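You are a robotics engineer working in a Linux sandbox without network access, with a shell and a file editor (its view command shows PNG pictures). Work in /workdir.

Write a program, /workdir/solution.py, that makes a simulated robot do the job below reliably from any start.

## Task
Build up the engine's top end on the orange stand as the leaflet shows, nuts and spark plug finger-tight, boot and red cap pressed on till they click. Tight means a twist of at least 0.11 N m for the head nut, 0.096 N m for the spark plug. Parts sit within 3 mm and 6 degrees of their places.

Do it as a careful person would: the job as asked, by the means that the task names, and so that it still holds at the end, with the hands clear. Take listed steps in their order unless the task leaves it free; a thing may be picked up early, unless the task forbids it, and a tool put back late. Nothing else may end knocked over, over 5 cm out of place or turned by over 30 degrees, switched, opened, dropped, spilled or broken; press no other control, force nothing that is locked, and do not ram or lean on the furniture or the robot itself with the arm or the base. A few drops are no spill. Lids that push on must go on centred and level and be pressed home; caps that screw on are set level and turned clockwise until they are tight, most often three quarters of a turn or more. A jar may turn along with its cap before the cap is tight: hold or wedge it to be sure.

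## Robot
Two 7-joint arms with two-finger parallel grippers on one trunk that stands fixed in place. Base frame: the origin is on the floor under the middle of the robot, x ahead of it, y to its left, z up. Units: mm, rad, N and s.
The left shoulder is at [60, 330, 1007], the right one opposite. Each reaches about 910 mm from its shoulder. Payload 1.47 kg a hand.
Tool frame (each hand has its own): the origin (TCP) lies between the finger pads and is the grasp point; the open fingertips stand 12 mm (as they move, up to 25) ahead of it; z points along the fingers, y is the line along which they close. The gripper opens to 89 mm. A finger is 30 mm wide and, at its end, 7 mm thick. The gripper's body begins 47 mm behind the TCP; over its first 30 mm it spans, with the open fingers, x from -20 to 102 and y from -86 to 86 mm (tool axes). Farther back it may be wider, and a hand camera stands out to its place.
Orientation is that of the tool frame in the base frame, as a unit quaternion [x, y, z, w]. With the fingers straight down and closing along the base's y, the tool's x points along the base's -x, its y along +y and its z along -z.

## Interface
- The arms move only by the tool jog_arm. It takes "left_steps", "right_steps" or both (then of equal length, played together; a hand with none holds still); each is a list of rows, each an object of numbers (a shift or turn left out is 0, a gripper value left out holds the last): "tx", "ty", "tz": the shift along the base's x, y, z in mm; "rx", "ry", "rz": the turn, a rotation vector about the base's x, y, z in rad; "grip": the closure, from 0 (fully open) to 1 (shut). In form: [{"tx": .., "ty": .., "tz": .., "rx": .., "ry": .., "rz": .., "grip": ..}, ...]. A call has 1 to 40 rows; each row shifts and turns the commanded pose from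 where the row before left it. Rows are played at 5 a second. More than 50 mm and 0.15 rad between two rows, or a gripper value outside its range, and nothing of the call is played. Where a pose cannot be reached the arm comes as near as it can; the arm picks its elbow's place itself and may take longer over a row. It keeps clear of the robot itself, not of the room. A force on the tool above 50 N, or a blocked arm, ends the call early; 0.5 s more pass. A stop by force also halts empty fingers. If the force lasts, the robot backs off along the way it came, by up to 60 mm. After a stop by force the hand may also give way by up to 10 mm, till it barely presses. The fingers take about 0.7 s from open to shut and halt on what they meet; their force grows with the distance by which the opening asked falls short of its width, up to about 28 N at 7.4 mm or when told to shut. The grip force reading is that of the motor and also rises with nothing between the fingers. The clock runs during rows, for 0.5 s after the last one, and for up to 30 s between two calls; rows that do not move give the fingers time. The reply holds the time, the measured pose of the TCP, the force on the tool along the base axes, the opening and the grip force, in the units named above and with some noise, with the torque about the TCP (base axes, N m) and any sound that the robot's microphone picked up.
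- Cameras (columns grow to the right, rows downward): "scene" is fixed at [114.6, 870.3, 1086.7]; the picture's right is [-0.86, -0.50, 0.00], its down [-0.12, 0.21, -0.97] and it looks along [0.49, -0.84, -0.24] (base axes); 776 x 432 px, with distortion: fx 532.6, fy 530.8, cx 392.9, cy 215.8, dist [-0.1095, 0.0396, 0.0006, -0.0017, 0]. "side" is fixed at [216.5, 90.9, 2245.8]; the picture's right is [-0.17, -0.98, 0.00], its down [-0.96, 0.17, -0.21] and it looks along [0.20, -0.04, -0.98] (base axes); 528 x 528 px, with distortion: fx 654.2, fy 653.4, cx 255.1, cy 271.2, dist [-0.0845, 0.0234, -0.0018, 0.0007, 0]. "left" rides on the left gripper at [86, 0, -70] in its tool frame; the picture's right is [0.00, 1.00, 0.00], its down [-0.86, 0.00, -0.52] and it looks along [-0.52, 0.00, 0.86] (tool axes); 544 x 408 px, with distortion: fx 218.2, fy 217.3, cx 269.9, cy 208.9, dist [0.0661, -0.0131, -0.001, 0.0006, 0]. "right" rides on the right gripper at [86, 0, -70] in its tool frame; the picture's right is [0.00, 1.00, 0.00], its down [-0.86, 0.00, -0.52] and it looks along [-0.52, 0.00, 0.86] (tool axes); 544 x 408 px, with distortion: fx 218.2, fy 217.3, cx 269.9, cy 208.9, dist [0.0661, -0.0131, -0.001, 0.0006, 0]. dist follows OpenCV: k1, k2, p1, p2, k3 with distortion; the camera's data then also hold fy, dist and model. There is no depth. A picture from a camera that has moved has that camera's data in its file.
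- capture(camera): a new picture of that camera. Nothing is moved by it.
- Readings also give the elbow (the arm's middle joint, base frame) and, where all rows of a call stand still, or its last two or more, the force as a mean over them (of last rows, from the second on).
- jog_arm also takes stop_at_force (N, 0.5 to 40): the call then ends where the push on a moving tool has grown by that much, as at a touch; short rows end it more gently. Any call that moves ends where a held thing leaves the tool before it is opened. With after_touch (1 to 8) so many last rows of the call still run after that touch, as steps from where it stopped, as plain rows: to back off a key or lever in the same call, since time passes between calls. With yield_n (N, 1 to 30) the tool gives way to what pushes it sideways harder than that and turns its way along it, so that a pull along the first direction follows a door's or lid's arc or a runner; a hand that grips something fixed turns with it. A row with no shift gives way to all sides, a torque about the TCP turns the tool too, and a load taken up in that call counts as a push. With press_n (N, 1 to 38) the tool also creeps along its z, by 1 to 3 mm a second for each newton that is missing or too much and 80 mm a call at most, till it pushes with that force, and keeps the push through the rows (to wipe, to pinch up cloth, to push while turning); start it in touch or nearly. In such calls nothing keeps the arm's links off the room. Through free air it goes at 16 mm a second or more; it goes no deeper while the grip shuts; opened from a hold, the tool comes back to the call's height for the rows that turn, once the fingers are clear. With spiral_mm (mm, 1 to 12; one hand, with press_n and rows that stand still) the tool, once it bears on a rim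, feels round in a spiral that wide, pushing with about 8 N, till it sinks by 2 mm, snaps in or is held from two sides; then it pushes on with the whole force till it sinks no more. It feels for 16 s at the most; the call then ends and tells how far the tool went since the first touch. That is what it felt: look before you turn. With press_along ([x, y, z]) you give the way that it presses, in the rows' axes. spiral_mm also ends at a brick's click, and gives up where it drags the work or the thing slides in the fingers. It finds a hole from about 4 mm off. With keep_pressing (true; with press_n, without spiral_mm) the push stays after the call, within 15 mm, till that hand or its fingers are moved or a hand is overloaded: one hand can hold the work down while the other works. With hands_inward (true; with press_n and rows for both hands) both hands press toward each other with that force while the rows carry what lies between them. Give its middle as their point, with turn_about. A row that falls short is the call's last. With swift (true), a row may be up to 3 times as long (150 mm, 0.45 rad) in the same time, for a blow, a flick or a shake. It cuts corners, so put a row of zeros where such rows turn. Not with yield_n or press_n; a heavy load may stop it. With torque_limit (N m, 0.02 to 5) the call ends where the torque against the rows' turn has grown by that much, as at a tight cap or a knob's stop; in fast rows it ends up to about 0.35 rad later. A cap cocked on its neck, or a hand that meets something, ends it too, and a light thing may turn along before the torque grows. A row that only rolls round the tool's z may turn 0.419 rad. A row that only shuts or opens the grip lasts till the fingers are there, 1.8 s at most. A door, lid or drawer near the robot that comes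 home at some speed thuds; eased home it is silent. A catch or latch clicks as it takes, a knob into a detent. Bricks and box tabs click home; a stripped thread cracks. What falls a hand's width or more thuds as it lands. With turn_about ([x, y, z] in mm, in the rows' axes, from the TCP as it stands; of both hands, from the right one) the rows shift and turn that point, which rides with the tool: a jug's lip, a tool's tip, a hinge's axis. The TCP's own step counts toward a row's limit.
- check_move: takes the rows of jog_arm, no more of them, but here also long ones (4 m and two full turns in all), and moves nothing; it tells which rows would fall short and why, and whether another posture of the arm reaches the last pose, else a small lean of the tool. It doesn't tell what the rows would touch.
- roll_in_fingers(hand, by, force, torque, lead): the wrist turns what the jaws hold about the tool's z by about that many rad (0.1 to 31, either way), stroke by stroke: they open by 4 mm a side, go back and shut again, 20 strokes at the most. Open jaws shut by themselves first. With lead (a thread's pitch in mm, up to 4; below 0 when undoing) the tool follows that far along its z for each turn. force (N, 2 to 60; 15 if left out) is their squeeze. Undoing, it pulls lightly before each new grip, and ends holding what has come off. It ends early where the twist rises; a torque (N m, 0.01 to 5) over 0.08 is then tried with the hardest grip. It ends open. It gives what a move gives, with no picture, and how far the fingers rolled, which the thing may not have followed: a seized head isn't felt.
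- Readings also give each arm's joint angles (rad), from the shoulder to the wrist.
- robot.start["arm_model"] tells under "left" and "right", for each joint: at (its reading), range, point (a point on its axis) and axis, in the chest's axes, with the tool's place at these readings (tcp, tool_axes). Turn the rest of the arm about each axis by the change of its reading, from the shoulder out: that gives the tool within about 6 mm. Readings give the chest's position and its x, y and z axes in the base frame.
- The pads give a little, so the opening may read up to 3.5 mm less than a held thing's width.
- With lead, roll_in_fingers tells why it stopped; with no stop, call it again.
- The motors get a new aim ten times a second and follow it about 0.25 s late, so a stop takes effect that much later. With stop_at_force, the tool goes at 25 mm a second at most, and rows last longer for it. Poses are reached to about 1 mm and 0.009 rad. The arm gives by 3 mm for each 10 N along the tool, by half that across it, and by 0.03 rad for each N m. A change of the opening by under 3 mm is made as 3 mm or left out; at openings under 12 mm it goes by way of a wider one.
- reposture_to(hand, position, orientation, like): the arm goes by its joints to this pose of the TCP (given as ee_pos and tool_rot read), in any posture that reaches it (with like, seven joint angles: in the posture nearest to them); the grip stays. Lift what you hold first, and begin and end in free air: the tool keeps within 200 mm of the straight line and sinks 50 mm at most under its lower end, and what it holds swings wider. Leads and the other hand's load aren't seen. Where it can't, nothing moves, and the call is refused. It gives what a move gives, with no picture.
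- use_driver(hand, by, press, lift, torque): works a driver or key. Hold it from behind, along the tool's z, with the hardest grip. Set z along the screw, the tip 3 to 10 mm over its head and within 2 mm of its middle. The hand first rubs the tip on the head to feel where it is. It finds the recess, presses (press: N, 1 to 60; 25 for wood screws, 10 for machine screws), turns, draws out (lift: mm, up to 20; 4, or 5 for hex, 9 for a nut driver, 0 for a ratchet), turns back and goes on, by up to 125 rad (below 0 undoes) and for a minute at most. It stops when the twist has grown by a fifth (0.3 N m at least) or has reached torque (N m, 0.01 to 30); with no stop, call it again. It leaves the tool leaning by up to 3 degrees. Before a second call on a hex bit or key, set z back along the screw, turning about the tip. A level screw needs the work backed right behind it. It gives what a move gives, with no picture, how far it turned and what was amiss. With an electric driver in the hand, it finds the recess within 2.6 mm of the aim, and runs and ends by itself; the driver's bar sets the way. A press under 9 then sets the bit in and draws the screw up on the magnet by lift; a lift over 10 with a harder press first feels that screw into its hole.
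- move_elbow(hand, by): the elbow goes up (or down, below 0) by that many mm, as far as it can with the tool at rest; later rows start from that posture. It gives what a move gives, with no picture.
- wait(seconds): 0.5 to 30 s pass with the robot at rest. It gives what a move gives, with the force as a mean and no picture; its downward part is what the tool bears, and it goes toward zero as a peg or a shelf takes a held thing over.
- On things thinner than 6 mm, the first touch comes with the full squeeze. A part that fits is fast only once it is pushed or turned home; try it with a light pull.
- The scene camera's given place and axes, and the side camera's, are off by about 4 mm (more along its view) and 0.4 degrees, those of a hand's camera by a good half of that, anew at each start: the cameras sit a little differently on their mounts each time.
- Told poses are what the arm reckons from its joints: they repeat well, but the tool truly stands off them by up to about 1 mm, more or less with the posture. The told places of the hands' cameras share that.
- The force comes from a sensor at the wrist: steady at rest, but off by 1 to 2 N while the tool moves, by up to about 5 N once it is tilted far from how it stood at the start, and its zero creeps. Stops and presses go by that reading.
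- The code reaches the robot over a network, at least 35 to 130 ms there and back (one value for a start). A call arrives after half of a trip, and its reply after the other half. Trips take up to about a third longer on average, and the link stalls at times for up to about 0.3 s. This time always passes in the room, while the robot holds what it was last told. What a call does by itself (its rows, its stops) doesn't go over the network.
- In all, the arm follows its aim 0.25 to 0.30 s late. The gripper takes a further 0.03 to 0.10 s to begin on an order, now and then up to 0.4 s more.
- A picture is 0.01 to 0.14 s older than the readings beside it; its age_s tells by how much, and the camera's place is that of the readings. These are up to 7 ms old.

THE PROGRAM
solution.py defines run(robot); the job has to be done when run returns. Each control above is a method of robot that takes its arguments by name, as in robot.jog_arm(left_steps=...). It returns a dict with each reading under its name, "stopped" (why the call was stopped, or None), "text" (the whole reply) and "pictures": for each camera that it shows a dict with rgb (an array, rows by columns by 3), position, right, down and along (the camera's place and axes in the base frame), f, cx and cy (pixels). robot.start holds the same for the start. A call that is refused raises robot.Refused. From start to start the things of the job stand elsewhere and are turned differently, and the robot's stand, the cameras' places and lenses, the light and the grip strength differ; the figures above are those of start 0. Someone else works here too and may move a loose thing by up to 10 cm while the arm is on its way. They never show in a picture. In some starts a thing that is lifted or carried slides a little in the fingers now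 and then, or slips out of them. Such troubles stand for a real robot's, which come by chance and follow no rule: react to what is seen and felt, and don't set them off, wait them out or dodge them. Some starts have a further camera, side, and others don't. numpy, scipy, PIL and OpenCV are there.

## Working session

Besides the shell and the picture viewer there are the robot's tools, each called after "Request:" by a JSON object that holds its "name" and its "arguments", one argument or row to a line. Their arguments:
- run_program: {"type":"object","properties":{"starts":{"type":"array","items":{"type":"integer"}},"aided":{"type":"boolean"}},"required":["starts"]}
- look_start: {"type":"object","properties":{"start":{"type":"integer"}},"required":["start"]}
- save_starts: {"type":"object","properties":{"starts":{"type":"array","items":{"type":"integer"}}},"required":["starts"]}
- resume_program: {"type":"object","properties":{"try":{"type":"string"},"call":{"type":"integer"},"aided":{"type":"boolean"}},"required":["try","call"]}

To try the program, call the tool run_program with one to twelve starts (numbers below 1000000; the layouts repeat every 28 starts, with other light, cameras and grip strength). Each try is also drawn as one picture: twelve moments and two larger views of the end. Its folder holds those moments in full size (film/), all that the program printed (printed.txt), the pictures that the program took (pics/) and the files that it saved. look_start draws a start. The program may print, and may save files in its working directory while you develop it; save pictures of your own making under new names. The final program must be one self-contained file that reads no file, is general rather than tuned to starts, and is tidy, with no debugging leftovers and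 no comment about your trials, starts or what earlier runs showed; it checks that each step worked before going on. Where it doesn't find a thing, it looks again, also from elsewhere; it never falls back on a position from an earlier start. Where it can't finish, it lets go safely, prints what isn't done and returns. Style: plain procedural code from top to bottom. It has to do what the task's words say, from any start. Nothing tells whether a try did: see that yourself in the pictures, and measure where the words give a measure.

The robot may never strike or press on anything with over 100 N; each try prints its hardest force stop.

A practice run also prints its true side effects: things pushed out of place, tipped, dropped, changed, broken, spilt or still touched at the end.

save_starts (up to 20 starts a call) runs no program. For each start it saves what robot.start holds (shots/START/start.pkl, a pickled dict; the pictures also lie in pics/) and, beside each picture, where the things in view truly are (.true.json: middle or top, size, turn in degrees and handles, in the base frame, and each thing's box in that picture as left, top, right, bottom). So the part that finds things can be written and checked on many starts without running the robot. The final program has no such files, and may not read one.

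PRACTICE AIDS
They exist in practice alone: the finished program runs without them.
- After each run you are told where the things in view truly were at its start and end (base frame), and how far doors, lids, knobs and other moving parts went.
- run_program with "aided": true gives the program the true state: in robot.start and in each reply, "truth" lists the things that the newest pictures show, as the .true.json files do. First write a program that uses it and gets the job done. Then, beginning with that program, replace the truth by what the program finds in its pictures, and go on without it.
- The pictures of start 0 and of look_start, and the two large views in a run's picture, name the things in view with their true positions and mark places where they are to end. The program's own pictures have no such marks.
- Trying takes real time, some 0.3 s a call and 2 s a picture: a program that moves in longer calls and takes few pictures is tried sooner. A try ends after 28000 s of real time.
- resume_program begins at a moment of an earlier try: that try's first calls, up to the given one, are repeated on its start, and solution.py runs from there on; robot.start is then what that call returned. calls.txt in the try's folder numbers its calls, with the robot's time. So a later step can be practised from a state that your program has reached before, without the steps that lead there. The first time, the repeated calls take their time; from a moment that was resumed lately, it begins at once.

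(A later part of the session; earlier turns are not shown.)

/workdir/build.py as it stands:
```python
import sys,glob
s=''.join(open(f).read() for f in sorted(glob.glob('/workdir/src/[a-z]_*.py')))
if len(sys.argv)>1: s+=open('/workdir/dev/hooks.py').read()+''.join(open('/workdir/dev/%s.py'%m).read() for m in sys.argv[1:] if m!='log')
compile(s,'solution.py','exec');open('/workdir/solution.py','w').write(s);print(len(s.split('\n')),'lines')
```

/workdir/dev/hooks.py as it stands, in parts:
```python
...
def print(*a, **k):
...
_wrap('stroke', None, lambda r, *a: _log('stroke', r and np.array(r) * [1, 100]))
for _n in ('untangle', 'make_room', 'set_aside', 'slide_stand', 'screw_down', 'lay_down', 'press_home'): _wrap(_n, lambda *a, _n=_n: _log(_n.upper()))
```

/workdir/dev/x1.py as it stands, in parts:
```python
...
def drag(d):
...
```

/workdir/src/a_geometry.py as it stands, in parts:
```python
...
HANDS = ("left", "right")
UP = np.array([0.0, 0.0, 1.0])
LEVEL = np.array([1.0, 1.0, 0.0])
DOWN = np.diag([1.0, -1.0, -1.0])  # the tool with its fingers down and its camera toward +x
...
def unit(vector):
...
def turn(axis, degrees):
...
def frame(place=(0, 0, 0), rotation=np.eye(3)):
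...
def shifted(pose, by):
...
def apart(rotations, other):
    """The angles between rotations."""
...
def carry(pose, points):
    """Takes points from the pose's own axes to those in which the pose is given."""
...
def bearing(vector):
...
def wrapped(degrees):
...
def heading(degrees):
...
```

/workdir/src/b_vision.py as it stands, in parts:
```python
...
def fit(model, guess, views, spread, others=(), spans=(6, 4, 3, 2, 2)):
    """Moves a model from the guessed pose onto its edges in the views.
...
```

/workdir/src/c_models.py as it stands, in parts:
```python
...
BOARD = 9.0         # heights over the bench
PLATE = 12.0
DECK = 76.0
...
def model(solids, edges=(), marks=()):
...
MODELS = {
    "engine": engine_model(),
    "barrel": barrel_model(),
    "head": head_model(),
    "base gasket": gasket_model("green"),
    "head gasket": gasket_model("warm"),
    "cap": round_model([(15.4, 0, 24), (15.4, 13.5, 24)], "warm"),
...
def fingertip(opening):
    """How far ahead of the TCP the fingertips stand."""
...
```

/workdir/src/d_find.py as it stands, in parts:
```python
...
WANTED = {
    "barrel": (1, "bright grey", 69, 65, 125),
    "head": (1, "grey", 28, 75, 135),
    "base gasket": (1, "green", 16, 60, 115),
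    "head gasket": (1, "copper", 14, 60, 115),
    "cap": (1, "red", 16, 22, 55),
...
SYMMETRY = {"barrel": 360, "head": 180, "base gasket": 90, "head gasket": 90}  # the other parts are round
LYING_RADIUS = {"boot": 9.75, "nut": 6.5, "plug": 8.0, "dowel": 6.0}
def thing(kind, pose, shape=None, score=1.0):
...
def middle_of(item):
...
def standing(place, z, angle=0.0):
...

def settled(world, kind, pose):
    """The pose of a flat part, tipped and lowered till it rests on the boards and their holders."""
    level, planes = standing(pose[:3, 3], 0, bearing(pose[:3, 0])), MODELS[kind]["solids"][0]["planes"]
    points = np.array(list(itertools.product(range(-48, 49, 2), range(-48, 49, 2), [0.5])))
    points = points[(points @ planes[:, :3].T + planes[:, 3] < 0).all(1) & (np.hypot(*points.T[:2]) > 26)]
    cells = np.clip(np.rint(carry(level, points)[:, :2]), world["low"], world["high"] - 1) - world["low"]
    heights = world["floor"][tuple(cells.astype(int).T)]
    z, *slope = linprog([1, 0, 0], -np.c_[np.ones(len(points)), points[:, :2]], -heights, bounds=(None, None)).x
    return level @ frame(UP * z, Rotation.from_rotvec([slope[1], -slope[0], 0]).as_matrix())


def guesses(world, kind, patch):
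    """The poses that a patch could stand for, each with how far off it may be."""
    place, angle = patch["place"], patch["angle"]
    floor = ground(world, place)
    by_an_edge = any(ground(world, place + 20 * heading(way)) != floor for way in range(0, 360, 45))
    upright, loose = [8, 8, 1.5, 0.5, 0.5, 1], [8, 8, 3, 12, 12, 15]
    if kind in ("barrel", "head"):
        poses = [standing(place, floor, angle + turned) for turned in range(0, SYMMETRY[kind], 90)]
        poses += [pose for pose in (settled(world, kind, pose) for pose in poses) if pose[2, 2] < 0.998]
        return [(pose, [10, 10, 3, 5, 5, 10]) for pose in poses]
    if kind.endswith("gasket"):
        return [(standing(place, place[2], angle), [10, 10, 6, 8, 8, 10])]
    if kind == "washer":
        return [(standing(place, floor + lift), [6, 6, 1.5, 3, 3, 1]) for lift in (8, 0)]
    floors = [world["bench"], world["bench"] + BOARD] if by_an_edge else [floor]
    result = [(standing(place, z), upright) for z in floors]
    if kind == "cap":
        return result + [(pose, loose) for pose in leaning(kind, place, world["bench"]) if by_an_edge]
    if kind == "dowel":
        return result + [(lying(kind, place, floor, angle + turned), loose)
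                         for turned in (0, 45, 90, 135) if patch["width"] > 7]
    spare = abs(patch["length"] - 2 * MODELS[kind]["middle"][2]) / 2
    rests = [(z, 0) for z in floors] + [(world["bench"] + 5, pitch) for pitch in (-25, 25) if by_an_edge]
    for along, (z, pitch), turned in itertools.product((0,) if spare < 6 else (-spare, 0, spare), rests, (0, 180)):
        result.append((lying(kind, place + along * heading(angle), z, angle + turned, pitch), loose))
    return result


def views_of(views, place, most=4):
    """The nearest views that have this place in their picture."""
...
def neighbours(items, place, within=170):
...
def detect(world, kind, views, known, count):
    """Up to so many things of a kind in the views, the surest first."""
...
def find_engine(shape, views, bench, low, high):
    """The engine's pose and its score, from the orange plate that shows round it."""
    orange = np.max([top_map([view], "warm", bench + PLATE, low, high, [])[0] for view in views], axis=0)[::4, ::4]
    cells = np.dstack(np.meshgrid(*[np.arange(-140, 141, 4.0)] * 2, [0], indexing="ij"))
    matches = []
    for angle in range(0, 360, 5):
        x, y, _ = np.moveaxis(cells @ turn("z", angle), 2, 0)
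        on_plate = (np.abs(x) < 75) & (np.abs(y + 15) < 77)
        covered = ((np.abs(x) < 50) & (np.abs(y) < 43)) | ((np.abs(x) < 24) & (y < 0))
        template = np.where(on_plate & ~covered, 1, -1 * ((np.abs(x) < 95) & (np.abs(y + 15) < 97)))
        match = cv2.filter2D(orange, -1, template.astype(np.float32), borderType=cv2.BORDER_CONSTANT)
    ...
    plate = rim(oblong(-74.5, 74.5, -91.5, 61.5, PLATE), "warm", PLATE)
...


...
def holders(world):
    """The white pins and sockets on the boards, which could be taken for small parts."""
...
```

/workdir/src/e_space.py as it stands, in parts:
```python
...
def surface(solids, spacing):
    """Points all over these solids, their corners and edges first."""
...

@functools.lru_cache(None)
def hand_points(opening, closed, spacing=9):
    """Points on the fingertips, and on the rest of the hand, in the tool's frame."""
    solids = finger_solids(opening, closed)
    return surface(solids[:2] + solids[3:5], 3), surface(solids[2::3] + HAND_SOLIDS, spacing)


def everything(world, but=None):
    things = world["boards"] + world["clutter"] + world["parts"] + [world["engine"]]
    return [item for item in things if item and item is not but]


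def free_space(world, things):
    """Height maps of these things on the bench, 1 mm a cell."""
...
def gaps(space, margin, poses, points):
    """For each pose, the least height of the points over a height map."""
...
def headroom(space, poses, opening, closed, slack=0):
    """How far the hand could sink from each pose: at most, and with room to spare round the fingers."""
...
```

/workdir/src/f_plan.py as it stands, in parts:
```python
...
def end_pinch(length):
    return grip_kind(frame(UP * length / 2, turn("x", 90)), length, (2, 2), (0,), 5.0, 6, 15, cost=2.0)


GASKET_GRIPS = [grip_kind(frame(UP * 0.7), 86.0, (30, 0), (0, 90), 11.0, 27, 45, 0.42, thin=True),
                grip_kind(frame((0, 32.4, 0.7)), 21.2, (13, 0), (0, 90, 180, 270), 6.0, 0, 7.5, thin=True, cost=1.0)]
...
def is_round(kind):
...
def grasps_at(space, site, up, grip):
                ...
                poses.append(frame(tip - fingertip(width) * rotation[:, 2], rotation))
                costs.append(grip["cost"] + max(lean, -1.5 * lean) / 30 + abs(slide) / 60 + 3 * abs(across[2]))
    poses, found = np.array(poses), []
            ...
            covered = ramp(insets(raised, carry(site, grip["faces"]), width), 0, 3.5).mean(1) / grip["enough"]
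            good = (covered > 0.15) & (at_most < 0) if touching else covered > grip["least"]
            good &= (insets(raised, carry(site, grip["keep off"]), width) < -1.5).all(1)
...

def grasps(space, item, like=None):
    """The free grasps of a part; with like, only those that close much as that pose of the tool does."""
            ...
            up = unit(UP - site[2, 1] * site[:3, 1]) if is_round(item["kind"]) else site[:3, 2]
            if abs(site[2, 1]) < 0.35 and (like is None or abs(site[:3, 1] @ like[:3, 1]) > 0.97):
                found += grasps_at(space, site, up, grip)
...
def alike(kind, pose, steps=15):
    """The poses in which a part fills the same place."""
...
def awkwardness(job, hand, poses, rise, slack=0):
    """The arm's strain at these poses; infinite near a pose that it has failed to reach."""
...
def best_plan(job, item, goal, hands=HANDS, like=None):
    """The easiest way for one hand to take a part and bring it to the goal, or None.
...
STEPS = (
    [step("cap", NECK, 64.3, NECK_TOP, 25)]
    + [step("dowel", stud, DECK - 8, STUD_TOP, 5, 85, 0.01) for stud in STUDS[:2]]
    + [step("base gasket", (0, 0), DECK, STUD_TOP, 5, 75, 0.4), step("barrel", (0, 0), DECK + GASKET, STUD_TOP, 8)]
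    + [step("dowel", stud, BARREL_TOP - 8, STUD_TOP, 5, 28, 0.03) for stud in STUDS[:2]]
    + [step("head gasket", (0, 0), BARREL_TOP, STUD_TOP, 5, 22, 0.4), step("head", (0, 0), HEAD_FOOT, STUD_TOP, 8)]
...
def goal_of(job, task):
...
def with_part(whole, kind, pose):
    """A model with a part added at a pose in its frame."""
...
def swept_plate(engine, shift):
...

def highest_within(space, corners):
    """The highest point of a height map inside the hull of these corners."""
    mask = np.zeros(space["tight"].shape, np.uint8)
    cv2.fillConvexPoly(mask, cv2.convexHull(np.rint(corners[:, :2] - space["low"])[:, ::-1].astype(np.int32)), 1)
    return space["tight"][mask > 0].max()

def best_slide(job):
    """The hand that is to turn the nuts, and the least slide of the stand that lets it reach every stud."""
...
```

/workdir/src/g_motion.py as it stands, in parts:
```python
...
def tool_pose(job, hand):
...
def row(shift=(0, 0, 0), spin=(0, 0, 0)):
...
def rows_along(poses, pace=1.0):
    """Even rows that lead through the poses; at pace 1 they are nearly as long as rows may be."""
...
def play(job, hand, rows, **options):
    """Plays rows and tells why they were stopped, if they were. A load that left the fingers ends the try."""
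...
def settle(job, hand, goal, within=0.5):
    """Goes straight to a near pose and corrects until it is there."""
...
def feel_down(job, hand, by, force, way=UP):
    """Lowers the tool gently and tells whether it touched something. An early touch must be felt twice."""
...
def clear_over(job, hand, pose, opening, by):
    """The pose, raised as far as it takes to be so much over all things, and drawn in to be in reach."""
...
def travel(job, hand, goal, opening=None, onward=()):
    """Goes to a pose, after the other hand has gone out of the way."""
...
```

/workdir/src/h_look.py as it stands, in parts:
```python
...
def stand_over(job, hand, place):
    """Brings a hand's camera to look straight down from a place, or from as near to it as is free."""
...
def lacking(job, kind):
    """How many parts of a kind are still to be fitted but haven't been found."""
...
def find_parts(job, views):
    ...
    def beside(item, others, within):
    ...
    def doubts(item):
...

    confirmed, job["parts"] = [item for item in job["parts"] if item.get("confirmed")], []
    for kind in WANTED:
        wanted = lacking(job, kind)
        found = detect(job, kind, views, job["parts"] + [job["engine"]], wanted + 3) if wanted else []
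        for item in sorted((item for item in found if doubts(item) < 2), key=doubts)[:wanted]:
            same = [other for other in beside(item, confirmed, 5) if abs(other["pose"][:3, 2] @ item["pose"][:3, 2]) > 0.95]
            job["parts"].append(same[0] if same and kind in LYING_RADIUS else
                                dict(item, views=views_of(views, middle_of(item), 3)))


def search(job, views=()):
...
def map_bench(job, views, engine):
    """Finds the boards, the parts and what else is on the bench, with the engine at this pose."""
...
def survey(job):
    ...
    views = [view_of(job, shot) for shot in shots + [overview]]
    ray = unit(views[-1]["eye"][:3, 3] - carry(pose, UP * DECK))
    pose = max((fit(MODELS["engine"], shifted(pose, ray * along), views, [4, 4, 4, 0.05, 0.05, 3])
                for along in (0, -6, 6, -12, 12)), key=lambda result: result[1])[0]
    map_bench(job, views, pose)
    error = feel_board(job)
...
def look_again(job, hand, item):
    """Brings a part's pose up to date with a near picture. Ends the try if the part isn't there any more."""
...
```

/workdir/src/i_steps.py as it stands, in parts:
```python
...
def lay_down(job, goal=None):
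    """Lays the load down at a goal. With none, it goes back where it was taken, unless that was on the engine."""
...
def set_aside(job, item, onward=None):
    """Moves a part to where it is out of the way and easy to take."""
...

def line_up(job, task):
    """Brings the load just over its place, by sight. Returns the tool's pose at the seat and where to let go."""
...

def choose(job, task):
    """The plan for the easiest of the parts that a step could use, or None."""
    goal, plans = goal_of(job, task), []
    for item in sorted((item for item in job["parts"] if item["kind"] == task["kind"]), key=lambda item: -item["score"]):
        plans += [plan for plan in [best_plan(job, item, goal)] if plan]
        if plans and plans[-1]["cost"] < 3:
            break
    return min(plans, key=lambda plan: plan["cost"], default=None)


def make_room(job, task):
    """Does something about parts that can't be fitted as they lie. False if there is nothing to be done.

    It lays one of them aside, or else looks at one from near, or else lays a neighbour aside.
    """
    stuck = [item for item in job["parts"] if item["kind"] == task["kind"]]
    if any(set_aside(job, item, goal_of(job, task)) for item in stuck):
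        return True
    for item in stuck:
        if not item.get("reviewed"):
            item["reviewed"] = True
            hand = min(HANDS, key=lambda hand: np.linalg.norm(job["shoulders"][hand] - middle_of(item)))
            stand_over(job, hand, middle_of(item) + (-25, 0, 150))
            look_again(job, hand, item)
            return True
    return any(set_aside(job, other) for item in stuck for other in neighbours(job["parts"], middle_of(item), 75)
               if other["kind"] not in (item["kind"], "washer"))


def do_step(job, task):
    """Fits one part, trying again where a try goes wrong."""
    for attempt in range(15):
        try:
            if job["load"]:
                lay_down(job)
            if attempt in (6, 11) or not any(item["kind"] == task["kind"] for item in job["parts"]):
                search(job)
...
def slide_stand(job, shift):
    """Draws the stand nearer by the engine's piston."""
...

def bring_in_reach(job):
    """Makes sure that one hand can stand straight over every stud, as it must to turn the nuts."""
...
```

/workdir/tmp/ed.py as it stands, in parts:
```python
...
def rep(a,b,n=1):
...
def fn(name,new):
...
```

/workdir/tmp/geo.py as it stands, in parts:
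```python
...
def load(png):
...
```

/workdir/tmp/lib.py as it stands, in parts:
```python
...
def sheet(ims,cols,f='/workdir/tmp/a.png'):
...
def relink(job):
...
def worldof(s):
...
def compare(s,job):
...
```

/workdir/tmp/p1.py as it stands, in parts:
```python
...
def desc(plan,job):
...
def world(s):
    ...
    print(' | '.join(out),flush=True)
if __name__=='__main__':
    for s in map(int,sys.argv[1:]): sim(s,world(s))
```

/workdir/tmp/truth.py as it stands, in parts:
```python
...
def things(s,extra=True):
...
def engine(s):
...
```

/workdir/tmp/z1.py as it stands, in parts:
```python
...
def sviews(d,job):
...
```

View /workdir/tmp/a.png

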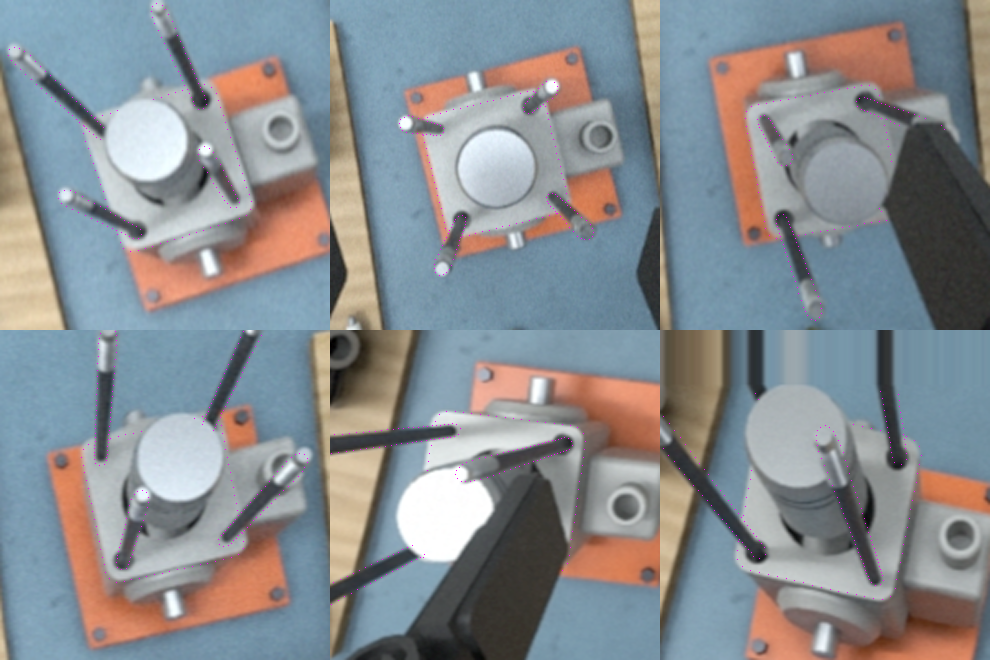

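```bash
cd /workdir/tmp; export OMP_NUM_THREADS=1; cat > c5.py <<'EOF'
from z1 import *
for d in sys.argv[1:]:
    d='/workdir/runs/%s/'%d;job=relink(pickle.load(open(d+'world.pkl','rb')));V=sviews(d,job)[:11];s=int(d.split('start')[1][:-1])%28
    pose=shifted(job['engine']['pose'],0);pose[:3,3]=job['centre']
    R=[fit(MODELS['engine'],shifted(pose,UP*a),V,[4,4,4,.05,.05,3],spans=(8,6,6,4,4,3,2,2)) for a in (0,-8,8)]
    print(s,job['centre'],TR.engine(s)[0],['%.1f %.2f'%(r[0][2,3],r[1]) for r in R])
EOF
python c5.py 023_start54 023_start31 023_start33 023_start38 023_start39 023_start45 023_start50 023_start53
```

```text
26 [707.69 150.18 749.44] [704.41 151.12] ['743.1 0.65', '742.4 0.66', '753.0 0.51']
3 [704.94  62.82 735.25] [704.1   64.08] ['740.1 0.71', '731.2 0.52', '740.1 0.71']
5 [687.08  91.91 739.51] [684.84  91.94] ['740.6 0.72', '739.0 0.66', '740.8 0.72']
10 [657.26 130.5  739.08] [657.95 130.88] ['739.6 0.68', '736.9 0.59', '739.7 0.68']
11 [727.72  70.69 741.09] [731.09  73.15] ['739.5 0.78', '739.1 0.76', '740.3 0.77']
17 [686.66  47.02 737.14] [687.7   47.46] ['739.5 0.79', '732.1 0.60', '739.5 0.79']
22 [696.69 188.88 744.71] [696.09 186.85] ['739.7 0.80', '739.7 0.80', '746.7 0.65']
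25 [639.51  68.95 740.89] [638.68  72.07] ['740.1 0.75', '740.1 0.75', '740.4 0.74']
```

```bash
cd /workdir/tmp; cat > e15.py <<'EOF'
from ed import *
rep('''    ray = unit(views[-1]["eye"][:3, 3] - carry(pose, UP * DECK))
    pose = max((fit(MODELS["engine"], shifted(pose, ray * along), views, [4, 4, 4, 0.05, 0.05, 3])
                for along in (0, -6, 6, -12, 12)), key=lambda result: result[1])[0]
''','''    pose = max((fit(MODELS["engine"], shifted(pose, UP * higher), views, [4, 4, 4, 0.05, 0.05, 3],
                    spans=(8, 6, 6, 4, 4, 3, 2, 2)) for higher in (0, -8, 8)), key=lambda result: result[1])[0]
''')
rep('good = (covered > 0.15) &','good = (covered > 0.25) &')
# F10
fn('ground','''
def on_plate(world, places):
    """Whether places are over the stand's plate."""
    local = carry(np.linalg.inv(world["engine"]["pose"]), places)
    return (np.abs(local[..., 0]) < 75) & (np.abs(local[..., 1] + 15) < 77)


def ground(world, place):
    """The height of the stand's plate, the board or the bench under a place."""
    on_board = any((np.abs(carry(np.linalg.inv(board["pose"]), place)[:2]) < 150).all() for board in world["boards"])
    return world["bench"] + max(BOARD * on_board, PLATE * on_plate(world, place))
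''')
rep('''    heights = world["floor"][tuple(cells.astype(int).T)]
''','''    heights = np.maximum(world["floor"][tuple(cells.astype(int).T)],
                         world["bench"] + PLATE * on_plate(world, carry(level, points)))
''')
rep('''    by_an_edge = any(ground(world, place + 20 * heading(way)) != floor for way in range(0, 360, 45))
''','''    floors = sorted({floor, *(ground(world, place + 20 * heading(way)) for way in range(0, 360, 45))})
    by_an_edge = len(floors) > 1
''')
rep('''    floors = [world["bench"], world["bench"] + BOARD] if by_an_edge else [floor]
''','')
rep('''        on_plate = (np.abs(x) < 75) & (np.abs(y + 15) < 77)
''','''        inside = (np.abs(x) < 75) & (np.abs(y + 15) < 77)
''')
rep('np.where(on_plate & ~covered','np.where(inside & ~covered')
rep('''    confirmed, job["parts"] = [item for item in job["parts"] if item.get("confirmed")], []
    for kind in WANTED:
        wanted = lacking(job, kind)
        found = detect(job, kind, views, job["parts"] + [job["engine"]], wanted + 3) if wanted else []
        for item in sorted((item for item in found if doubts(item) < 2), key=doubts)[:wanted]:
            same = [other for other in beside(item, confirmed, 5) if abs(other["pose"][:3, 2] @ item["pose"][:3, 2]) > 0.95]
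            job["parts"].append(same[0] if same and kind in LYING_RADIUS else
                                dict(item, views=views_of(views, middle_of(item), 3)))
''','''    confirmed, job["parts"] = [item for item in job["parts"] if item.get("confirmed")], []
    without_plate = dict(job["engine"], model=model(job["engine"]["model"]["solids"][1:]))
    for engine, kind in itertools.product((job["engine"], without_plate), WANTED):
        wanted = lacking(job, kind)
        found = detect(job, kind, views, job["parts"] + [engine], wanted + 3) if wanted else []
        for item in sorted((item for item in found if doubts(item) < 2), key=doubts)[:wanted]:
            same = [other for other in beside(item, confirmed, 5)
                    if abs(other["pose"][:3, 2] @ item["pose"][:3, 2]) > 0.95 and kind in LYING_RADIUS]
            job["parts"].append(same[0] if same else dict(item, views=views_of(views, middle_of(item), 3)))
''')
# drag
rep('''def highest_within(space, corners):
    """The highest point of a height map inside the hull of these corners."""
    mask = np.zeros(space["tight"].shape, np.uint8)
    cv2.fillConvexPoly(mask, cv2.convexHull(np.rint(corners[:, :2] - space["low"])[:, ::-1].astype(np.int32)), 1)
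    return space["tight"][mask > 0].max()''','''def highest_within(space, corners, but=()):
    """The highest point of a height map inside the hull of these corners, but outside that of others."""
    mask = np.zeros(space["tight"].shape, np.uint8)
    for points, value in ((corners, 1), (but, 0))[:1 + bool(len(but))]:
        cv2.fillConvexPoly(mask, cv2.convexHull(np.rint(points[:, :2] - space["low"])[:, ::-1].astype(np.int32)), value)
    return space["tight"][mask > 0].max(initial=0)''')
s=open('/workdir/src/f_plan.py').read().rstrip('\n')
s+='''


def can_take(job, item, others):
    """Whether a hand can reach a grasp of a part that is free of the other things."""
    poses = np.array([found[0] for found in grasps(free_space(job, others), item)])
    return len(poses) > 0 and any(np.isfinite(awkwardness(job, hand, poses, 50)).any() for hand in HANDS)


def drag_targets(job, item):
    """Where a part could be dragged to, the nearest first: a gasket till it overhangs a board, others just aside."""
    pose, targets = item["pose"], []
    if item["kind"].endswith("gasket"):
        for board, side, along in itertools.product(job["boards"], range(0, 360, 90), range(-100, 101, 20)):
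            poses = alike(item["kind"], board["pose"] @ frame(rotation=turn("z", side)) @ frame((139, along, BOARD)))
            targets.append(poses[apart(poses[:, :3, :3], pose[:3, :3]).argmin()])
    else:
        for length, way in itertools.product((40, 70), range(0, 360, 30)):
            shift = length * heading(way)
            targets.append(shifted(pose, shift + UP * (ground(job, pose[:3, 3] + shift) - ground(job, pose[:3, 3]))))
    return sorted(targets, key=lambda target: np.linalg.norm((target - pose)[:3, 3]))


def dragging_poses(item, opening):
    """The tool with its fingertips on top of a part, and how far it leans."""
    flat = item["kind"].endswith("gasket")
    top = middle_of(item) + 0.7 * UP
    if not flat:
        top[2] = carry(item["pose"], item["model"]["corners"])[:, 2].max()
    ways = list(itertools.product(range(0, 360, 90 if flat else 30), (0, 15, 30, 45)))
    rotations = [(item["pose"][:3, :3] if flat else np.eye(3)) @ turn("z", angle) @ turn("y", -lean) @ DOWN
                 for angle, lean in ways]
    poses = [frame(top - rotation @ (-15 * bool(lean), 0, fingertip(opening)), rotation)
             for rotation, (_, lean) in zip(rotations, ways)]
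    return np.array(poses), np.array(ways)[:, 1]


def plan_drag(job, item):
    """A way to drag a part to where it can be taken: the hand, its opening and first pose, and the part's target."""
    others, opening = everything(job, item), 62 if item["kind"].endswith("gasket") else 4
    space, corners = free_space(job, others), item["model"]["corners"]
    poses, leans = dragging_poses(item, opening)
    free = headroom(space, poses, opening, opening)[0] > -1
    covered = carry(item["pose"], corners * 1.05)
    for target in drag_targets(job, item):
        ends = target @ np.linalg.inv(item["pose"]) @ poses
        way = np.vstack([covered, carry(target, corners * 1.1)])
        if highest_within(space, way, but=covered) > ground(job, middle_of(item)) + 1:
            continue
        usable = free & (headroom(space, ends, opening, opening)[0] > -1)
        costs = [np.where(usable, awkwardness(job, hand, poses, 50) + awkwardness(job, hand, ends, 40), np.inf)
                 + leans / 30 for hand in HANDS]
        if np.isfinite(costs).any() and can_take(job, dict(item, pose=target), others):
            hand, best = np.unravel_index(np.argmin(costs), np.shape(costs))
            return HANDS[hand], opening, poses[best], target
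    return None
'''
open('/workdir/src/f_plan.py','w').write(s)
rep('''def line_up(job, task):''','''def drag(job, item):
    """Drags a part under the fingertips to where it can be taken. False if there is no such way."""
    plan = plan_drag(job, item)
    if plan is None:
        return False
    hand, opening, pose, target = plan
    travel(job, hand, clear_over(job, hand, shifted(pose, 50 * UP), opening, 15), opening, [pose])
    before = middle_of(item)
    look_again(job, hand, item)
    if np.linalg.norm(middle_of(item) - before) > 8:
        return True
    settle(job, hand, shifted(pose, middle_of(item) - before + 15 * UP), 0.9)
    feel_down(job, hand, 19, 3)
    start, spin = tool_pose(job, hand), turn("z", bearing(target[:3, 0]) - bearing(item["pose"][:3, 0]))
    spin = spin if item["kind"] in SYMMETRY else np.eye(3)
    shift = (carry(target, item["model"]["middle"]) - middle_of(item)) * LEVEL
    end = frame(middle_of(item) + shift + spin @ (start[:3, 3] - middle_of(item)), spin @ start[:3, :3])
    play(job, hand, rows_along([start, end], 0.15), press_n=6, press_along=[0, 0, -1])
    play(job, hand, [row(5 * UP)] + [row(15 * UP)] * 3)
    item.update(pose=target, views=[], tries=0, reviewed=False)
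    look_again(job, hand, item)
    return True


def line_up(job, task):''')
fn('choose','''
def choose(job, task):
    """The plan for the easiest of the parts that a step could use, or None."""
    goal, plans = goal_of(job, task), []
    usable = [item for item in job["parts"] if item["kind"] == task["kind"] and item.get("tries", 0) < 3]
    for item in sorted(usable, key=lambda item: -item["score"]):
        plans += [plan for plan in [best_plan(job, item, goal)] if plan]
        if plans and plans[-1]["cost"] < 3:
            break
    return min(plans, key=lambda plan: plan["cost"] + plan["item"].get("tries", 0), default=None)
''')
fn('make_room','''
def make_room(job, task):
    """Does something about parts that can't be fitted as they lie. False if there is nothing to be done.

    It lays one of them aside, looks at one from near, lays a neighbour aside or drags one away.
    """
    stuck = [item for item in job["parts"] if item["kind"] == task["kind"]]
    if any(set_aside(job, item, goal_of(job, task)) for item in stuck if item.get("tries", 0) < 4):
        return True
    for item in stuck:
        if not item.get("reviewed"):
            item["reviewed"] = True
            hand = min(HANDS, key=lambda hand: np.linalg.norm(job["shoulders"][hand] - middle_of(item)))
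            stand_over(job, hand, middle_of(item) + (-25, 0, 150))
            look_again(job, hand, item)
            return True
    for item in stuck:
        for other in neighbours(job["parts"], middle_of(item), 75):
            in_way = other["kind"] not in (item["kind"], "washer") and not can_take(job, item, everything(job, item))
            if in_way and can_take(job, item, [one for one in everything(job, item) if one is not other]):
                if set_aside(job, other):
                    return True
    for item in stuck:
        item["tries"] = 0
    return any(drag(job, item) for item in stuck)
''')
rep('''    for attempt in range(15):''','''    for attempt in range(20):''')
rep('''attempt in (6, 11)''','''attempt in (8, 15)''')
fn('bring_in_reach','''
def in_the_way(job, shift):
    """The parts that the stand would run into, or that would lie too near the built engine to be taken."""
    engine, shape = job["engine"], job["engine"]["model"]
    for task in STEPS:
        shape = with_part(shape, task["kind"], task["tight"])
    built = thing("engine", shifted(engine["pose"], shift), shape)
    return [item for item in neighbours(job["parts"], built["pose"][:3, 3], 150 + np.linalg.norm(shift))
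            if shift.any() and highest_within(free_space(job, [item]), swept_plate(engine, shift)) > job["bench"] + 1
            or is_round(item["kind"]) and not can_take(job, item, job["boards"] + [built])]


def bring_in_reach(job):
    """Makes sure that one hand can stand straight over every stud, as it must to turn the nuts."""
    for _ in range(8):
        job["turner"], shift = best_slide(job)
        shift *= np.linalg.norm(shift) >= 8
        try:
            if any(set_aside(job, item) for item in in_the_way(job, shift)):
                continue
            if not shift.any():
                return
            slide_stand(job, shift)
        except Missed as reason:
            print(f"{reason}; trying again")
            if job["load"]:
                lay_down(job)
''')
rep("'lay_down', 'press_home')","'lay_down', 'press_home', 'drag')")
EOF
python e15.py; cd ..; python build.py log; cd tmp; export OMP_NUM_THREADS=1; cat > p8.py <<'EOF'
from z1 import *
for s in map(int,sys.argv[1:]):
    job,d=worldof(s);job['to do']=list(STEPS);job['engine']['model']=MODELS['engine'];job['banned']={'left':[],'right':[]};job['load']=None;job['mistakes']=[]
    if s==26:
        V=sviews(d,job)[:11];job['parts']=[];map_bench(job,V,standing((704.6,150.6),740,6));compare(s,job);pickle.dump(dict(job,parts=[dict(i,views=[]) for i in job['parts']]),open(d+'world.pkl','wb'))
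    h,shift=best_slide(job);t0=time.time();W=in_the_way(job,shift)
    print(s,shift,[(i['kind'],middle_of(i).round(),can_take(job,i,everything(job,i))) for i in W],'%.1fs'%(time.time()-t0),flush=True)
EOF
(python p8.py $(seq 0 13) > o1.txt &  python p8.py $(seq 14 27) > o2.txt; wait); cat o1.txt o2.txt; python p6.py 26
```

```text
2171 lines
0 [-45. -20.   0.] [] 0.7s
1 [-95.  30.   0.] [('nut', array([533.,  15., 748.]), True), ('dowel', array([608.,  87., 748.]), True)] 1.2s
2 [-30.   5.   0.] [] 0.0s
3 [-45.  15.   0.] [] 0.6s
4 [0. 0. 0.] [] 0.0s
5 [-25.   5.   0.] [('nut', array([763., -25., 751.]), False)] 0.5s
6 [0. 0. 0.] [] 0.2s
7 [-5.  0.  0.] [] 0.1s
8 [0. 0. 0.] [] 0.1s
9 [0. 0. 0.] [] 0.0s
10 [0. 0. 0.] [] 0.1s
11 [-65.  25.   0.] [('nut', array([556., 120., 748.]), True), ('dowel', array([631., 184., 748.]), True)] 1.0s
12 [-20.  15.   0.] [] 0.3s
13 [0. 0. 0.] [] 0.2s
14 [0. 0. 0.] [] 0.4s
15 [0. 0. 0.] [] 0.2s
16 [0. 0. 0.] [] 0.0s
17 [-50. -10.   0.] [] 0.6s
18 [-45.  20.   0.] [] 0.4s
19 [-55.  10.   0.] [] 0.4s
20 [-5.  0.  0.] [] 0.0s
21 [0. 0. 0.] [] 0.0s
22 [-5.  0.  0.] [] 0.0s
23 [-110.   10.    0.] [] 1.0s
24 [0. 0. 0.] [] 0.2s
25 [0. 0. 0.] [] 0.1s
26 E[ 0.2 -0.5  0. ] a0.0 | nut 88 t77/90 a-174 | nut 80 d[ 2. -1.  4.] | dowel 46 d[3. 0. 0.] | leaflet[ 186. -221.] | boards 2
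26 [-20.  10.   0.] [] 0.1s
27 [-25.  15.   0.] [('nut', array([733., -51., 746.]), True)] 0.1s
26 650,-94 13/13/13/13 | 651,-154 13/13/13/13 | 652,-214 -/-/-/13 | 649,-34 13/13/13/13 0.2s
```

```bash
cd /workdir/tmp; export OMP_NUM_THREADS=1; cat > p9.py <<'EOF'
from p1 import *
def last(run):
    f=sorted(glob.glob('/workdir/runs/%s/look*.pkl'%run))[-1];return relink(pickle.load(open(f,'rb'))['job'])
def rep(job,kinds):
    E=job['engine']['pose']
    for it in job['parts']:
        if it['kind'] in kinds:
            t0=time.time();p=plan_drag(job,it);task=[t for t in job['to do'] if t['kind']==it['kind']][0]
            print(it['kind'],middle_of(it),'eng',carry(np.linalg.inv(E),middle_of(it)).round(),'axis',it['pose'][:3,2]@E[:3,:3],'take',can_take(job,it,everything(job,it)),desc(best_plan(job,it,goal_of(job,task)),job),'drag',p and (p[0],p[2][:3,2],(p[3]-it['pose'])[:3,3]),'%.1fs'%(time.time()-t0))
if __name__=='__main__':
    rep(last('023_start31'),['nut']);rep(last('023_start45'),['head gasket'])
    job,d=worldof(5);job['to do']=list(STEPS);job['banned']={'left':[],'right':[]};rep(job,['nut'])
    job,d=worldof(26);job['to do']=list(STEPS);job['banned']={'left':[],'right':[]};rep(job,['nut'])
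EOF
python p9.py
```

```text
nut [559.74  35.58 746.15] eng [87. 64.  6.] axis [0.5  0.87 0.  ] take False NONE drag ('left', array([ 0.43, -0.25, -0.87]), array([-40.,   0.,   0.])) 0.4s
head gasket [ 617.83 -135.67  749.48] eng [  21. -180.    9.] axis [0.01 0.   1.  ] take False NONE drag None 0.6s
nut [ 665.8  -317.67  756.03] eng [-408.   50.   16.] axis [0.69 0.72 0.  ] take True r c4.8 ln-23/67 tw139/45 drag ('right', array([ 0.,  0., -1.]), array([40.,  0.,  0.])) 0.3s
nut [ 670.75 -282.55  756.31] eng [-373.   42.   16.] axis [-0.97  0.24  0.02] take True r c1.1 ln-8/81 tw-104/0 drag ('right', array([ 0.,  0., -1.]), array([ 0., 40.,  0.])) 0.3s
nut [762.55 -25.22 750.75] eng [-123.  -68.   10.] axis [-0.87  0.06  0.5 ] take False NONE drag None 0.2s
nut [ 583.81 -216.36  746.83] eng [-301.  124.    7.] axis [ 1.   -0.    0.09] take False NONE drag ('right', array([ 0.,  0., -1.]), array([-40.,   0.,   0.])) 0.3s
nut [ 617.96 -244.47  754.52] eng [-127. -384.   15.] axis [0.46 0.89 0.02] take True r c0.7 ln0/89 tw60/33 drag ('right', array([ 0.,  0., -1.]), array([40.,  0.,  0.])) 0.3s
nut [ 578.89 -251.74  755.24] eng [-167. -387.   15.] axis [ 0.15 -0.99 -0.03] take True r c1.1 ln8/99 tw-84/33 drag ('right', array([ 0.,  0., -1.]), array([-20.  , -34.64,   0.  ])) 0.3s
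nut [ 592.93 -307.01  747.39] eng [-159. -443.    7.] axis [ 0.97 -0.05  0.22] take True r c1.8 ln0/77 tw0/2 drag ('right', array([ 0.,  0., -1.]), array([-20.  , -34.64,   0.  ])) 0.3s
nut [540.55 153.09 750.2 ] eng [-163.   20.   10.] axis [ 0.94  0.34 -0.07] take True r c0.4 ln0/94 tw-19/33 drag ('left', array([ 0.,  0., -1.]), array([20.  , 34.64,  0.  ])) 0.4s
```

```bash
cd /workdir/tmp; export OMP_NUM_THREADS=1; cat > m1.py <<'EOF'
from p9 import *
def hm(job,c,r=170,z=2):
    sp=free_space(job,everything(job));i,j=(np.array(c[:2])-sp['low']).astype(int);H=np.pad(sp['bare'],r,mode='edge')[i:i+2*r,j:j+2*r][::-1,::-1]
    return cv2.resize(cv2.applyColorMap((np.clip((H-job['bench'])/30,0,1)*255).astype(np.uint8),cv2.COLORMAP_VIRIDIS),None,fx=z,fy=z,interpolation=0)
if __name__=='__main__':
    a=last('023_start45');b,d=worldof(5)
    sheet([hm(a,(618,-135),220,1.2),hm(b,(690,-110),220,1.2)],2)
    print([(t['name'],t['centre'],t['yaw'],t['tilt']) for t in TR.things(5) if 'nut' in t['name']])
EOF
python m1.py
```

```text
[('head nut', [761.0, -25.0, 753.0], 3.0, 59), ('head nut', [581.0, -215.0, 746.0], -178.0, 90), ('head nut', [665.0, -317.0, 755.0], -131.0, 90)]
```

View /workdir/tmp/a.png

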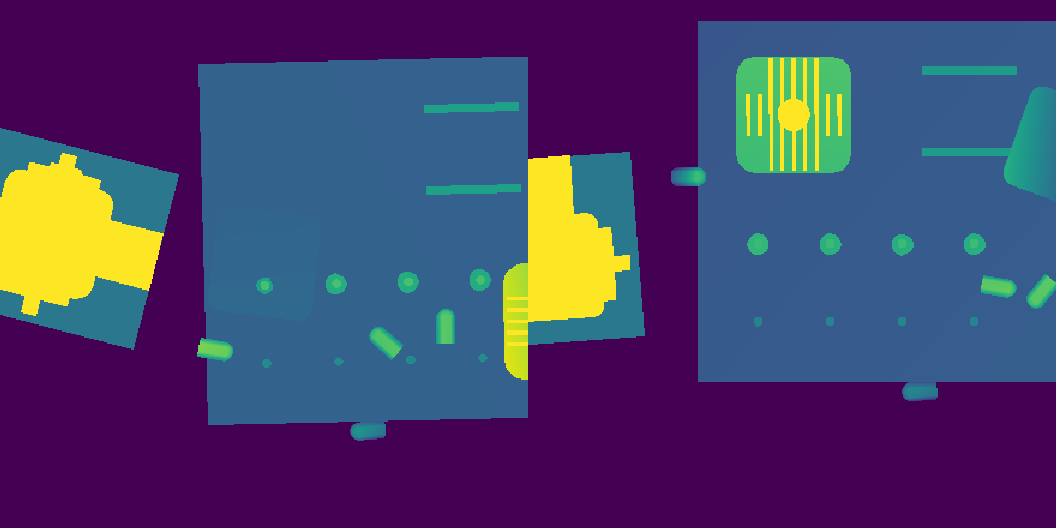

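```bash
cd /workdir/tmp; cat > e16.py <<'EOF'
from ed import *
fn('highest_within','''
def highest_within(space, corners):
    """The highest point of a height map inside the hull of these corners."""
    mask = np.zeros(space["tight"].shape, np.uint8)
    cv2.fillConvexPoly(mask, cv2.convexHull(np.rint(corners[:, :2] - space["low"])[:, ::-1].astype(np.int32)), 1)
    return space["tight"][mask > 0].max()
''')
rep('''def settled(world, kind, pose):
    """The pose of a flat part, tipped and lowered till it rests on the boards and their holders."""
    level, planes = standing(pose[:3, 3], 0, bearing(pose[:3, 0])), MODELS[kind]["solids"][0]["planes"]
    points = np.array(list(itertools.product(range(-48, 49, 2), range(-48, 49, 2), [0.5])))
    points = points[(points @ planes[:, :3].T + planes[:, 3] < 0).all(1) & (np.hypot(*points.T[:2]) > 26)]
''','''@functools.lru_cache(None)
def underside(kind):
    """Points on the underside of a flat part, round its hollow middle."""
    planes = MODELS[kind]["solids"][0]["planes"]
    points = np.array(list(itertools.product(range(-48, 49, 2), range(-48, 49, 2), [0.5])))
    return points[(points @ planes[:, :3].T + planes[:, 3] < 0).all(1) & (np.hypot(*points.T[:2]) > 26)]


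def settled(world, kind, pose):
    """The pose of a flat part, tipped and lowered till it rests on the boards and their holders."""
    level, points = standing(pose[:3, 3], 0, bearing(pose[:3, 0])), underside(kind)
''')
rep('''(0,), 5.0, 6, 15, cost=2.0)''','''(0,), 5.0, 12, 30, cost=2.0)''')
rep('''(0, 90), 11.0, 27, 45''','''(0, 90), 11.0, 33, 45''')
rep('''if abs(site[2, 1]) < 0.35 and''','''if abs(site[2, 1]) < (0.55 if is_round(item["kind"]) else 0.35) and''')
rep('''abs(slide) / 60 + 3 * abs(across[2]))''','''abs(slide) / 60 + 12 * across[2] ** 2)''')
fn('drag_targets','''
def drag_targets(job, item):
    """Where a part could be dragged to, the best first: a gasket till it overhangs a board, others just aside."""
    pose, options = item["pose"], []
    if item["kind"].endswith("gasket"):
        for board, side, along, out in itertools.product(job["boards"], range(0, 360, 90), range(-110, 111, 5), (139, 131)):
            poses = alike(item["kind"], board["pose"] @ frame(rotation=turn("z", side)) @ frame((out, along, BOARD)))
            options.append((poses[apart(poses[:, :3, :3], pose[:3, :3]).argmin()], 10 * (139 - out)))
    else:
        for length, way in itertools.product((40, 70), range(0, 360, 30)):
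            shift = length * heading(way)
            options.append((shifted(pose, shift + UP * (ground(job, pose[:3, 3] + shift) - ground(job, pose[:3, 3]))), 0))
    return [target for target, _ in sorted(options, key=lambda way: np.linalg.norm((way[0] - pose)[:3, 3]) + way[1])]
''')
fn('plan_drag','''
def dragged(item, target, share=1.0):
    """The level motion that takes a part a share of its way to a target."""
    middle, angle = middle_of(item), wrapped(bearing(target[:3, 0]) - bearing(item["pose"][:3, 0]))
    shift = (carry(target, item["model"]["middle"]) - middle) * LEVEL
    return frame(middle + share * shift, turn("z", share * angle)) @ frame(-middle)


def plan_drag(job, item):
    """A way to drag a part to where it can be taken: the hand, its opening and first pose, and the part's target."""
    kind, others = item["kind"], everything(job, item)
    space, opening = free_space(job, others), 62 if kind.endswith("gasket") else 4
    points = (surface(item["model"]["solids"], 3) if is_round(kind) else underside(kind)).astype(np.float32)
    poses, leans = dragging_poses(item, opening)
    free = headroom(space, poses, opening, opening)[0] > -1
    for target in drag_targets(job, item):
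        way = np.array([dragged(item, target, share) @ item["pose"] for share in np.linspace(0, 1, 25)])
        room = gaps(space, "bare", way, points)
        if room.min() < min(room[0], 0) - 1.5:
            continue
        ends = dragged(item, target) @ poses
        usable = free & (headroom(space, ends, opening, opening)[0] > -1)
        costs = [np.where(usable, awkwardness(job, hand, poses, 50) + awkwardness(job, hand, ends, 40), np.inf)
                 + leans / 30 for hand in HANDS]
        if np.isfinite(costs).any() and can_take(job, dict(item, pose=target), others):
            hand, best = np.unravel_index(np.argmin(costs), np.shape(costs))
            return HANDS[hand], opening, poses[best], target
    return None
''')
rep('''    start, spin = tool_pose(job, hand), turn("z", bearing(target[:3, 0]) - bearing(item["pose"][:3, 0]))
    spin = spin if item["kind"] in SYMMETRY else np.eye(3)
    shift = (carry(target, item["model"]["middle"]) - middle_of(item)) * LEVEL
    end = frame(middle_of(item) + shift + spin @ (start[:3, 3] - middle_of(item)), spin @ start[:3, :3])
    play(job, hand, rows_along([start, end], 0.15), press_n=6, press_along=[0, 0, -1])
''','''    way = [dragged(planned, target, share) @ tool_pose(job, hand) for share in np.linspace(0, 1, 5)]
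    play(job, hand, rows_along(way, 0.15), press_n=6, press_along=[0, 0, -1])
''')
rep('''    before = middle_of(item)
    look_again(job, hand, item)
    if np.linalg.norm(middle_of(item) - before) > 8:
        return True
    settle(job, hand, shifted(pose, middle_of(item) - before + 15 * UP), 0.9)
''','''    planned = dict(item)
    look_again(job, hand, item)
    if np.linalg.norm(middle_of(item) - middle_of(planned)) > 4:
        return True
    settle(job, hand, shifted(pose, middle_of(item) - middle_of(planned) + 15 * UP), 0.9)
''')
EOF
python e16.py; cd ..; python build.py log; cd tmp; export OMP_NUM_THREADS=1; python p9.py
```

```text
2181 lines
nut [559.74  35.58 746.15] eng [87. 64.  6.] axis [0.5  0.87 0.  ] take False NONE drag ('left', array([ 0.43, -0.25, -0.87]), array([-20.  , -34.64,   0.  ])) 0.4s
head gasket [ 617.83 -135.67  749.48] eng [  21. -180.    9.] axis [0.01 0.   1.  ] take False NONE drag None 0.9s
nut [ 665.8  -317.67  756.03] eng [-408.   50.   16.] axis [0.69 0.72 0.  ] take True r c4.8 ln-23/67 tw139/45 drag ('right', array([ 0.,  0., -1.]), array([40.,  0.,  0.])) 0.4s
nut [ 670.75 -282.55  756.31] eng [-373.   42.   16.] axis [-0.97  0.24  0.02] take True r c1.1 ln-8/81 tw-104/0 drag ('right', array([ 0.,  0., -1.]), array([20.  , 34.64,  0.  ])) 0.4s
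nut [762.55 -25.22 750.75] eng [-123.  -68.   10.] axis [-0.87  0.06  0.5 ] take False NONE drag ('right', array([ 0.43,  0.25, -0.87]), array([20.  , 34.64,  0.  ])) 0.4s
nut [ 583.81 -216.36  746.83] eng [-301.  124.    7.] axis [ 1.   -0.    0.09] take True NONE drag ('right', array([ 0.,  0., -1.]), array([  0., -40.,   0.])) 0.4s
nut [ 617.96 -244.47  754.52] eng [-127. -384.   15.] axis [0.46 0.89 0.02] take True r c0.7 ln0/89 tw60/33 drag ('right', array([ 0.,  0., -1.]), array([40.,  0.,  0.])) 0.4s
nut [ 578.89 -251.74  755.24] eng [-167. -387.   15.] axis [ 0.15 -0.99 -0.03] take True r c1.1 ln8/99 tw-84/33 drag ('right', array([ 0.,  0., -1.]), array([-20.  , -34.64,   0.  ])) 0.4s
nut [ 592.93 -307.01  747.39] eng [-159. -443.    7.] axis [ 0.97 -0.05  0.22] take True r c1.8 ln0/77 tw0/2 drag ('right', array([ 0.,  0., -1.]), array([-20.  , -34.64,   0.  ])) 0.4s
nut [540.55 153.09 750.2 ] eng [-163.   20.   10.] axis [ 0.94  0.34 -0.07] take True r c0.4 ln0/94 tw-19/33 drag ('left', array([ 0.,  0., -1.]), array([20.  , 34.64,  0.  ])) 0.5s
```

```bash
cd /workdir/tmp; export OMP_NUM_THREADS=1; cat > p10.py <<'EOF'
from p9 import *
job=last('023_start45');item=[i for i in job['parts'] if i['kind']=='head gasket'][0]
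kind, others = item["kind"], everything(job, item);space=free_space(job,others);points=underside(kind).astype(np.float32)
poses,leans=dragging_poses(item,62);print(headroom(space,poses,62,62)[0])
print([middle_of(o)-middle_of(item) for o in job['parts'] if o['kind']=='washer'])
for target in drag_targets(job,item)[:14]:
    way = np.array([dragged(item, target, share) @ item["pose"] for share in np.linspace(0, 1, 25)])
    room = gaps(space, "bare", way, points);ends = dragged(item, target) @ poses
    print((target-item['pose'])[:3,3],room[0].round(1),room.min().round(1),(headroom(space,ends,62,62)[0]>-1).sum(),can_take(job, dict(item, pose=target), others))
EOF
python p10.py
```

```text
[ -0.79  -0.7   -0.7   -0.7   -0.88  -0.86  -0.86 -63.61  -0.79  -0.7   -0.7   -0.7   -0.88  -0.86  -0.86  -0.86]
[array([ -13.33, -179.44,    8.07]), array([-16.74, -59.34,   8.45]), array([ -15.01, -119.36,    8.27]), array([279.32, 225.66,  -7.58])]
[ 1.08 39.37  0.85] -0.6 -12.2 4 True
[-3.91 39.24  0.85] -0.6 -12.2 4 False
[ 6.08 39.5   0.85] -0.6 -12.2 4 True
[-8.91 39.11  0.85] -0.6 -12.2 4 False
[11.08 39.62  0.85] -0.6 -12.2 4 True
[-13.91  38.99   0.85] -0.6 -12.3 4 False
[16.08 39.75  0.84] -0.6 -12.2 4 True
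[-18.91  38.86   0.85] -0.6 -12.3 3 False
[21.08 39.88  0.84] -0.6 -12.2 4 True
[-23.91  38.73   0.85] -0.6 -14.8 0 False
[26.08 40.01  0.84] -0.6 -12.2 4 True
[-28.91  38.6    0.85] -0.6 -14.9 0 False
[31.07 40.13  0.84] -0.6 -12.2 4 True
[-33.9   38.47   0.86] -0.6 -14.9 0 False
```

```bash
cd /workdir/tmp; cat > e17.py <<'EOF'
from ed import *
fn('drag_targets','''
def drag_targets(job, item):
    """Where a part could be dragged to, the best first: a gasket till it overhangs a board, others just aside."""
    pose, options = item["pose"], []
    if item["kind"].endswith("gasket"):
        for board, side in itertools.product(job["boards"], range(0, 360, 90)):
            edge = board["pose"] @ frame(rotation=turn("z", side))
            for along, inside in itertools.product(range(-110, 111, 10), (11, 19)):
                poses = alike(item["kind"], edge @ frame((150 - inside, along, BOARD)))
                target = poses[apart(poses[:, :3, :3], pose[:3, :3]).argmin()]
                options.append((np.linalg.norm((target - pose)[:3, 3]) + 10 * inside, target))
    else:
        for length, way in itertools.product((40, 70), range(0, 360, 30)):
            shift = length * heading(way)
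            sinks = ground(job, pose[:3, 3]) - ground(job, pose[:3, 3] + shift)
            options.append((length + shift[0], shifted(pose, shift - UP * sinks)))
    return [target for _, target in sorted(options, key=lambda option: option[0])]
''')
EOF
python e17.py; cd ..; cat > dev/fast.py <<'EOF'
_screw = screw_down
def screw_down(job, task):
    if task['kind'] == 'plug': _screw(job, task)
for _t in STEPS:
    if _t['kind'] == 'nut': _t['tight'] = _t['seat']
EOF
python build.py fast; cd tmp; OMP_NUM_THREADS=1 python p9.py | cut -c1-200 | sed -n 5,6p
```

```text
2190 lines
nut [762.55 -25.22 750.75] eng [-123.  -68.   10.] axis [-0.87  0.06  0.5 ] take False NONE drag ('right', array([ 0.43,  0.25, -0.87]), array([-40.,   0.,   0.])) 0.3s
nut [ 583.81 -216.36  746.83] eng [-301.  124.    7.] axis [ 1.   -0.    0.09] take True NONE drag ('right', array([ 0.,  0., -1.]), array([-40.,   0.,   0.])) 0.3s
```

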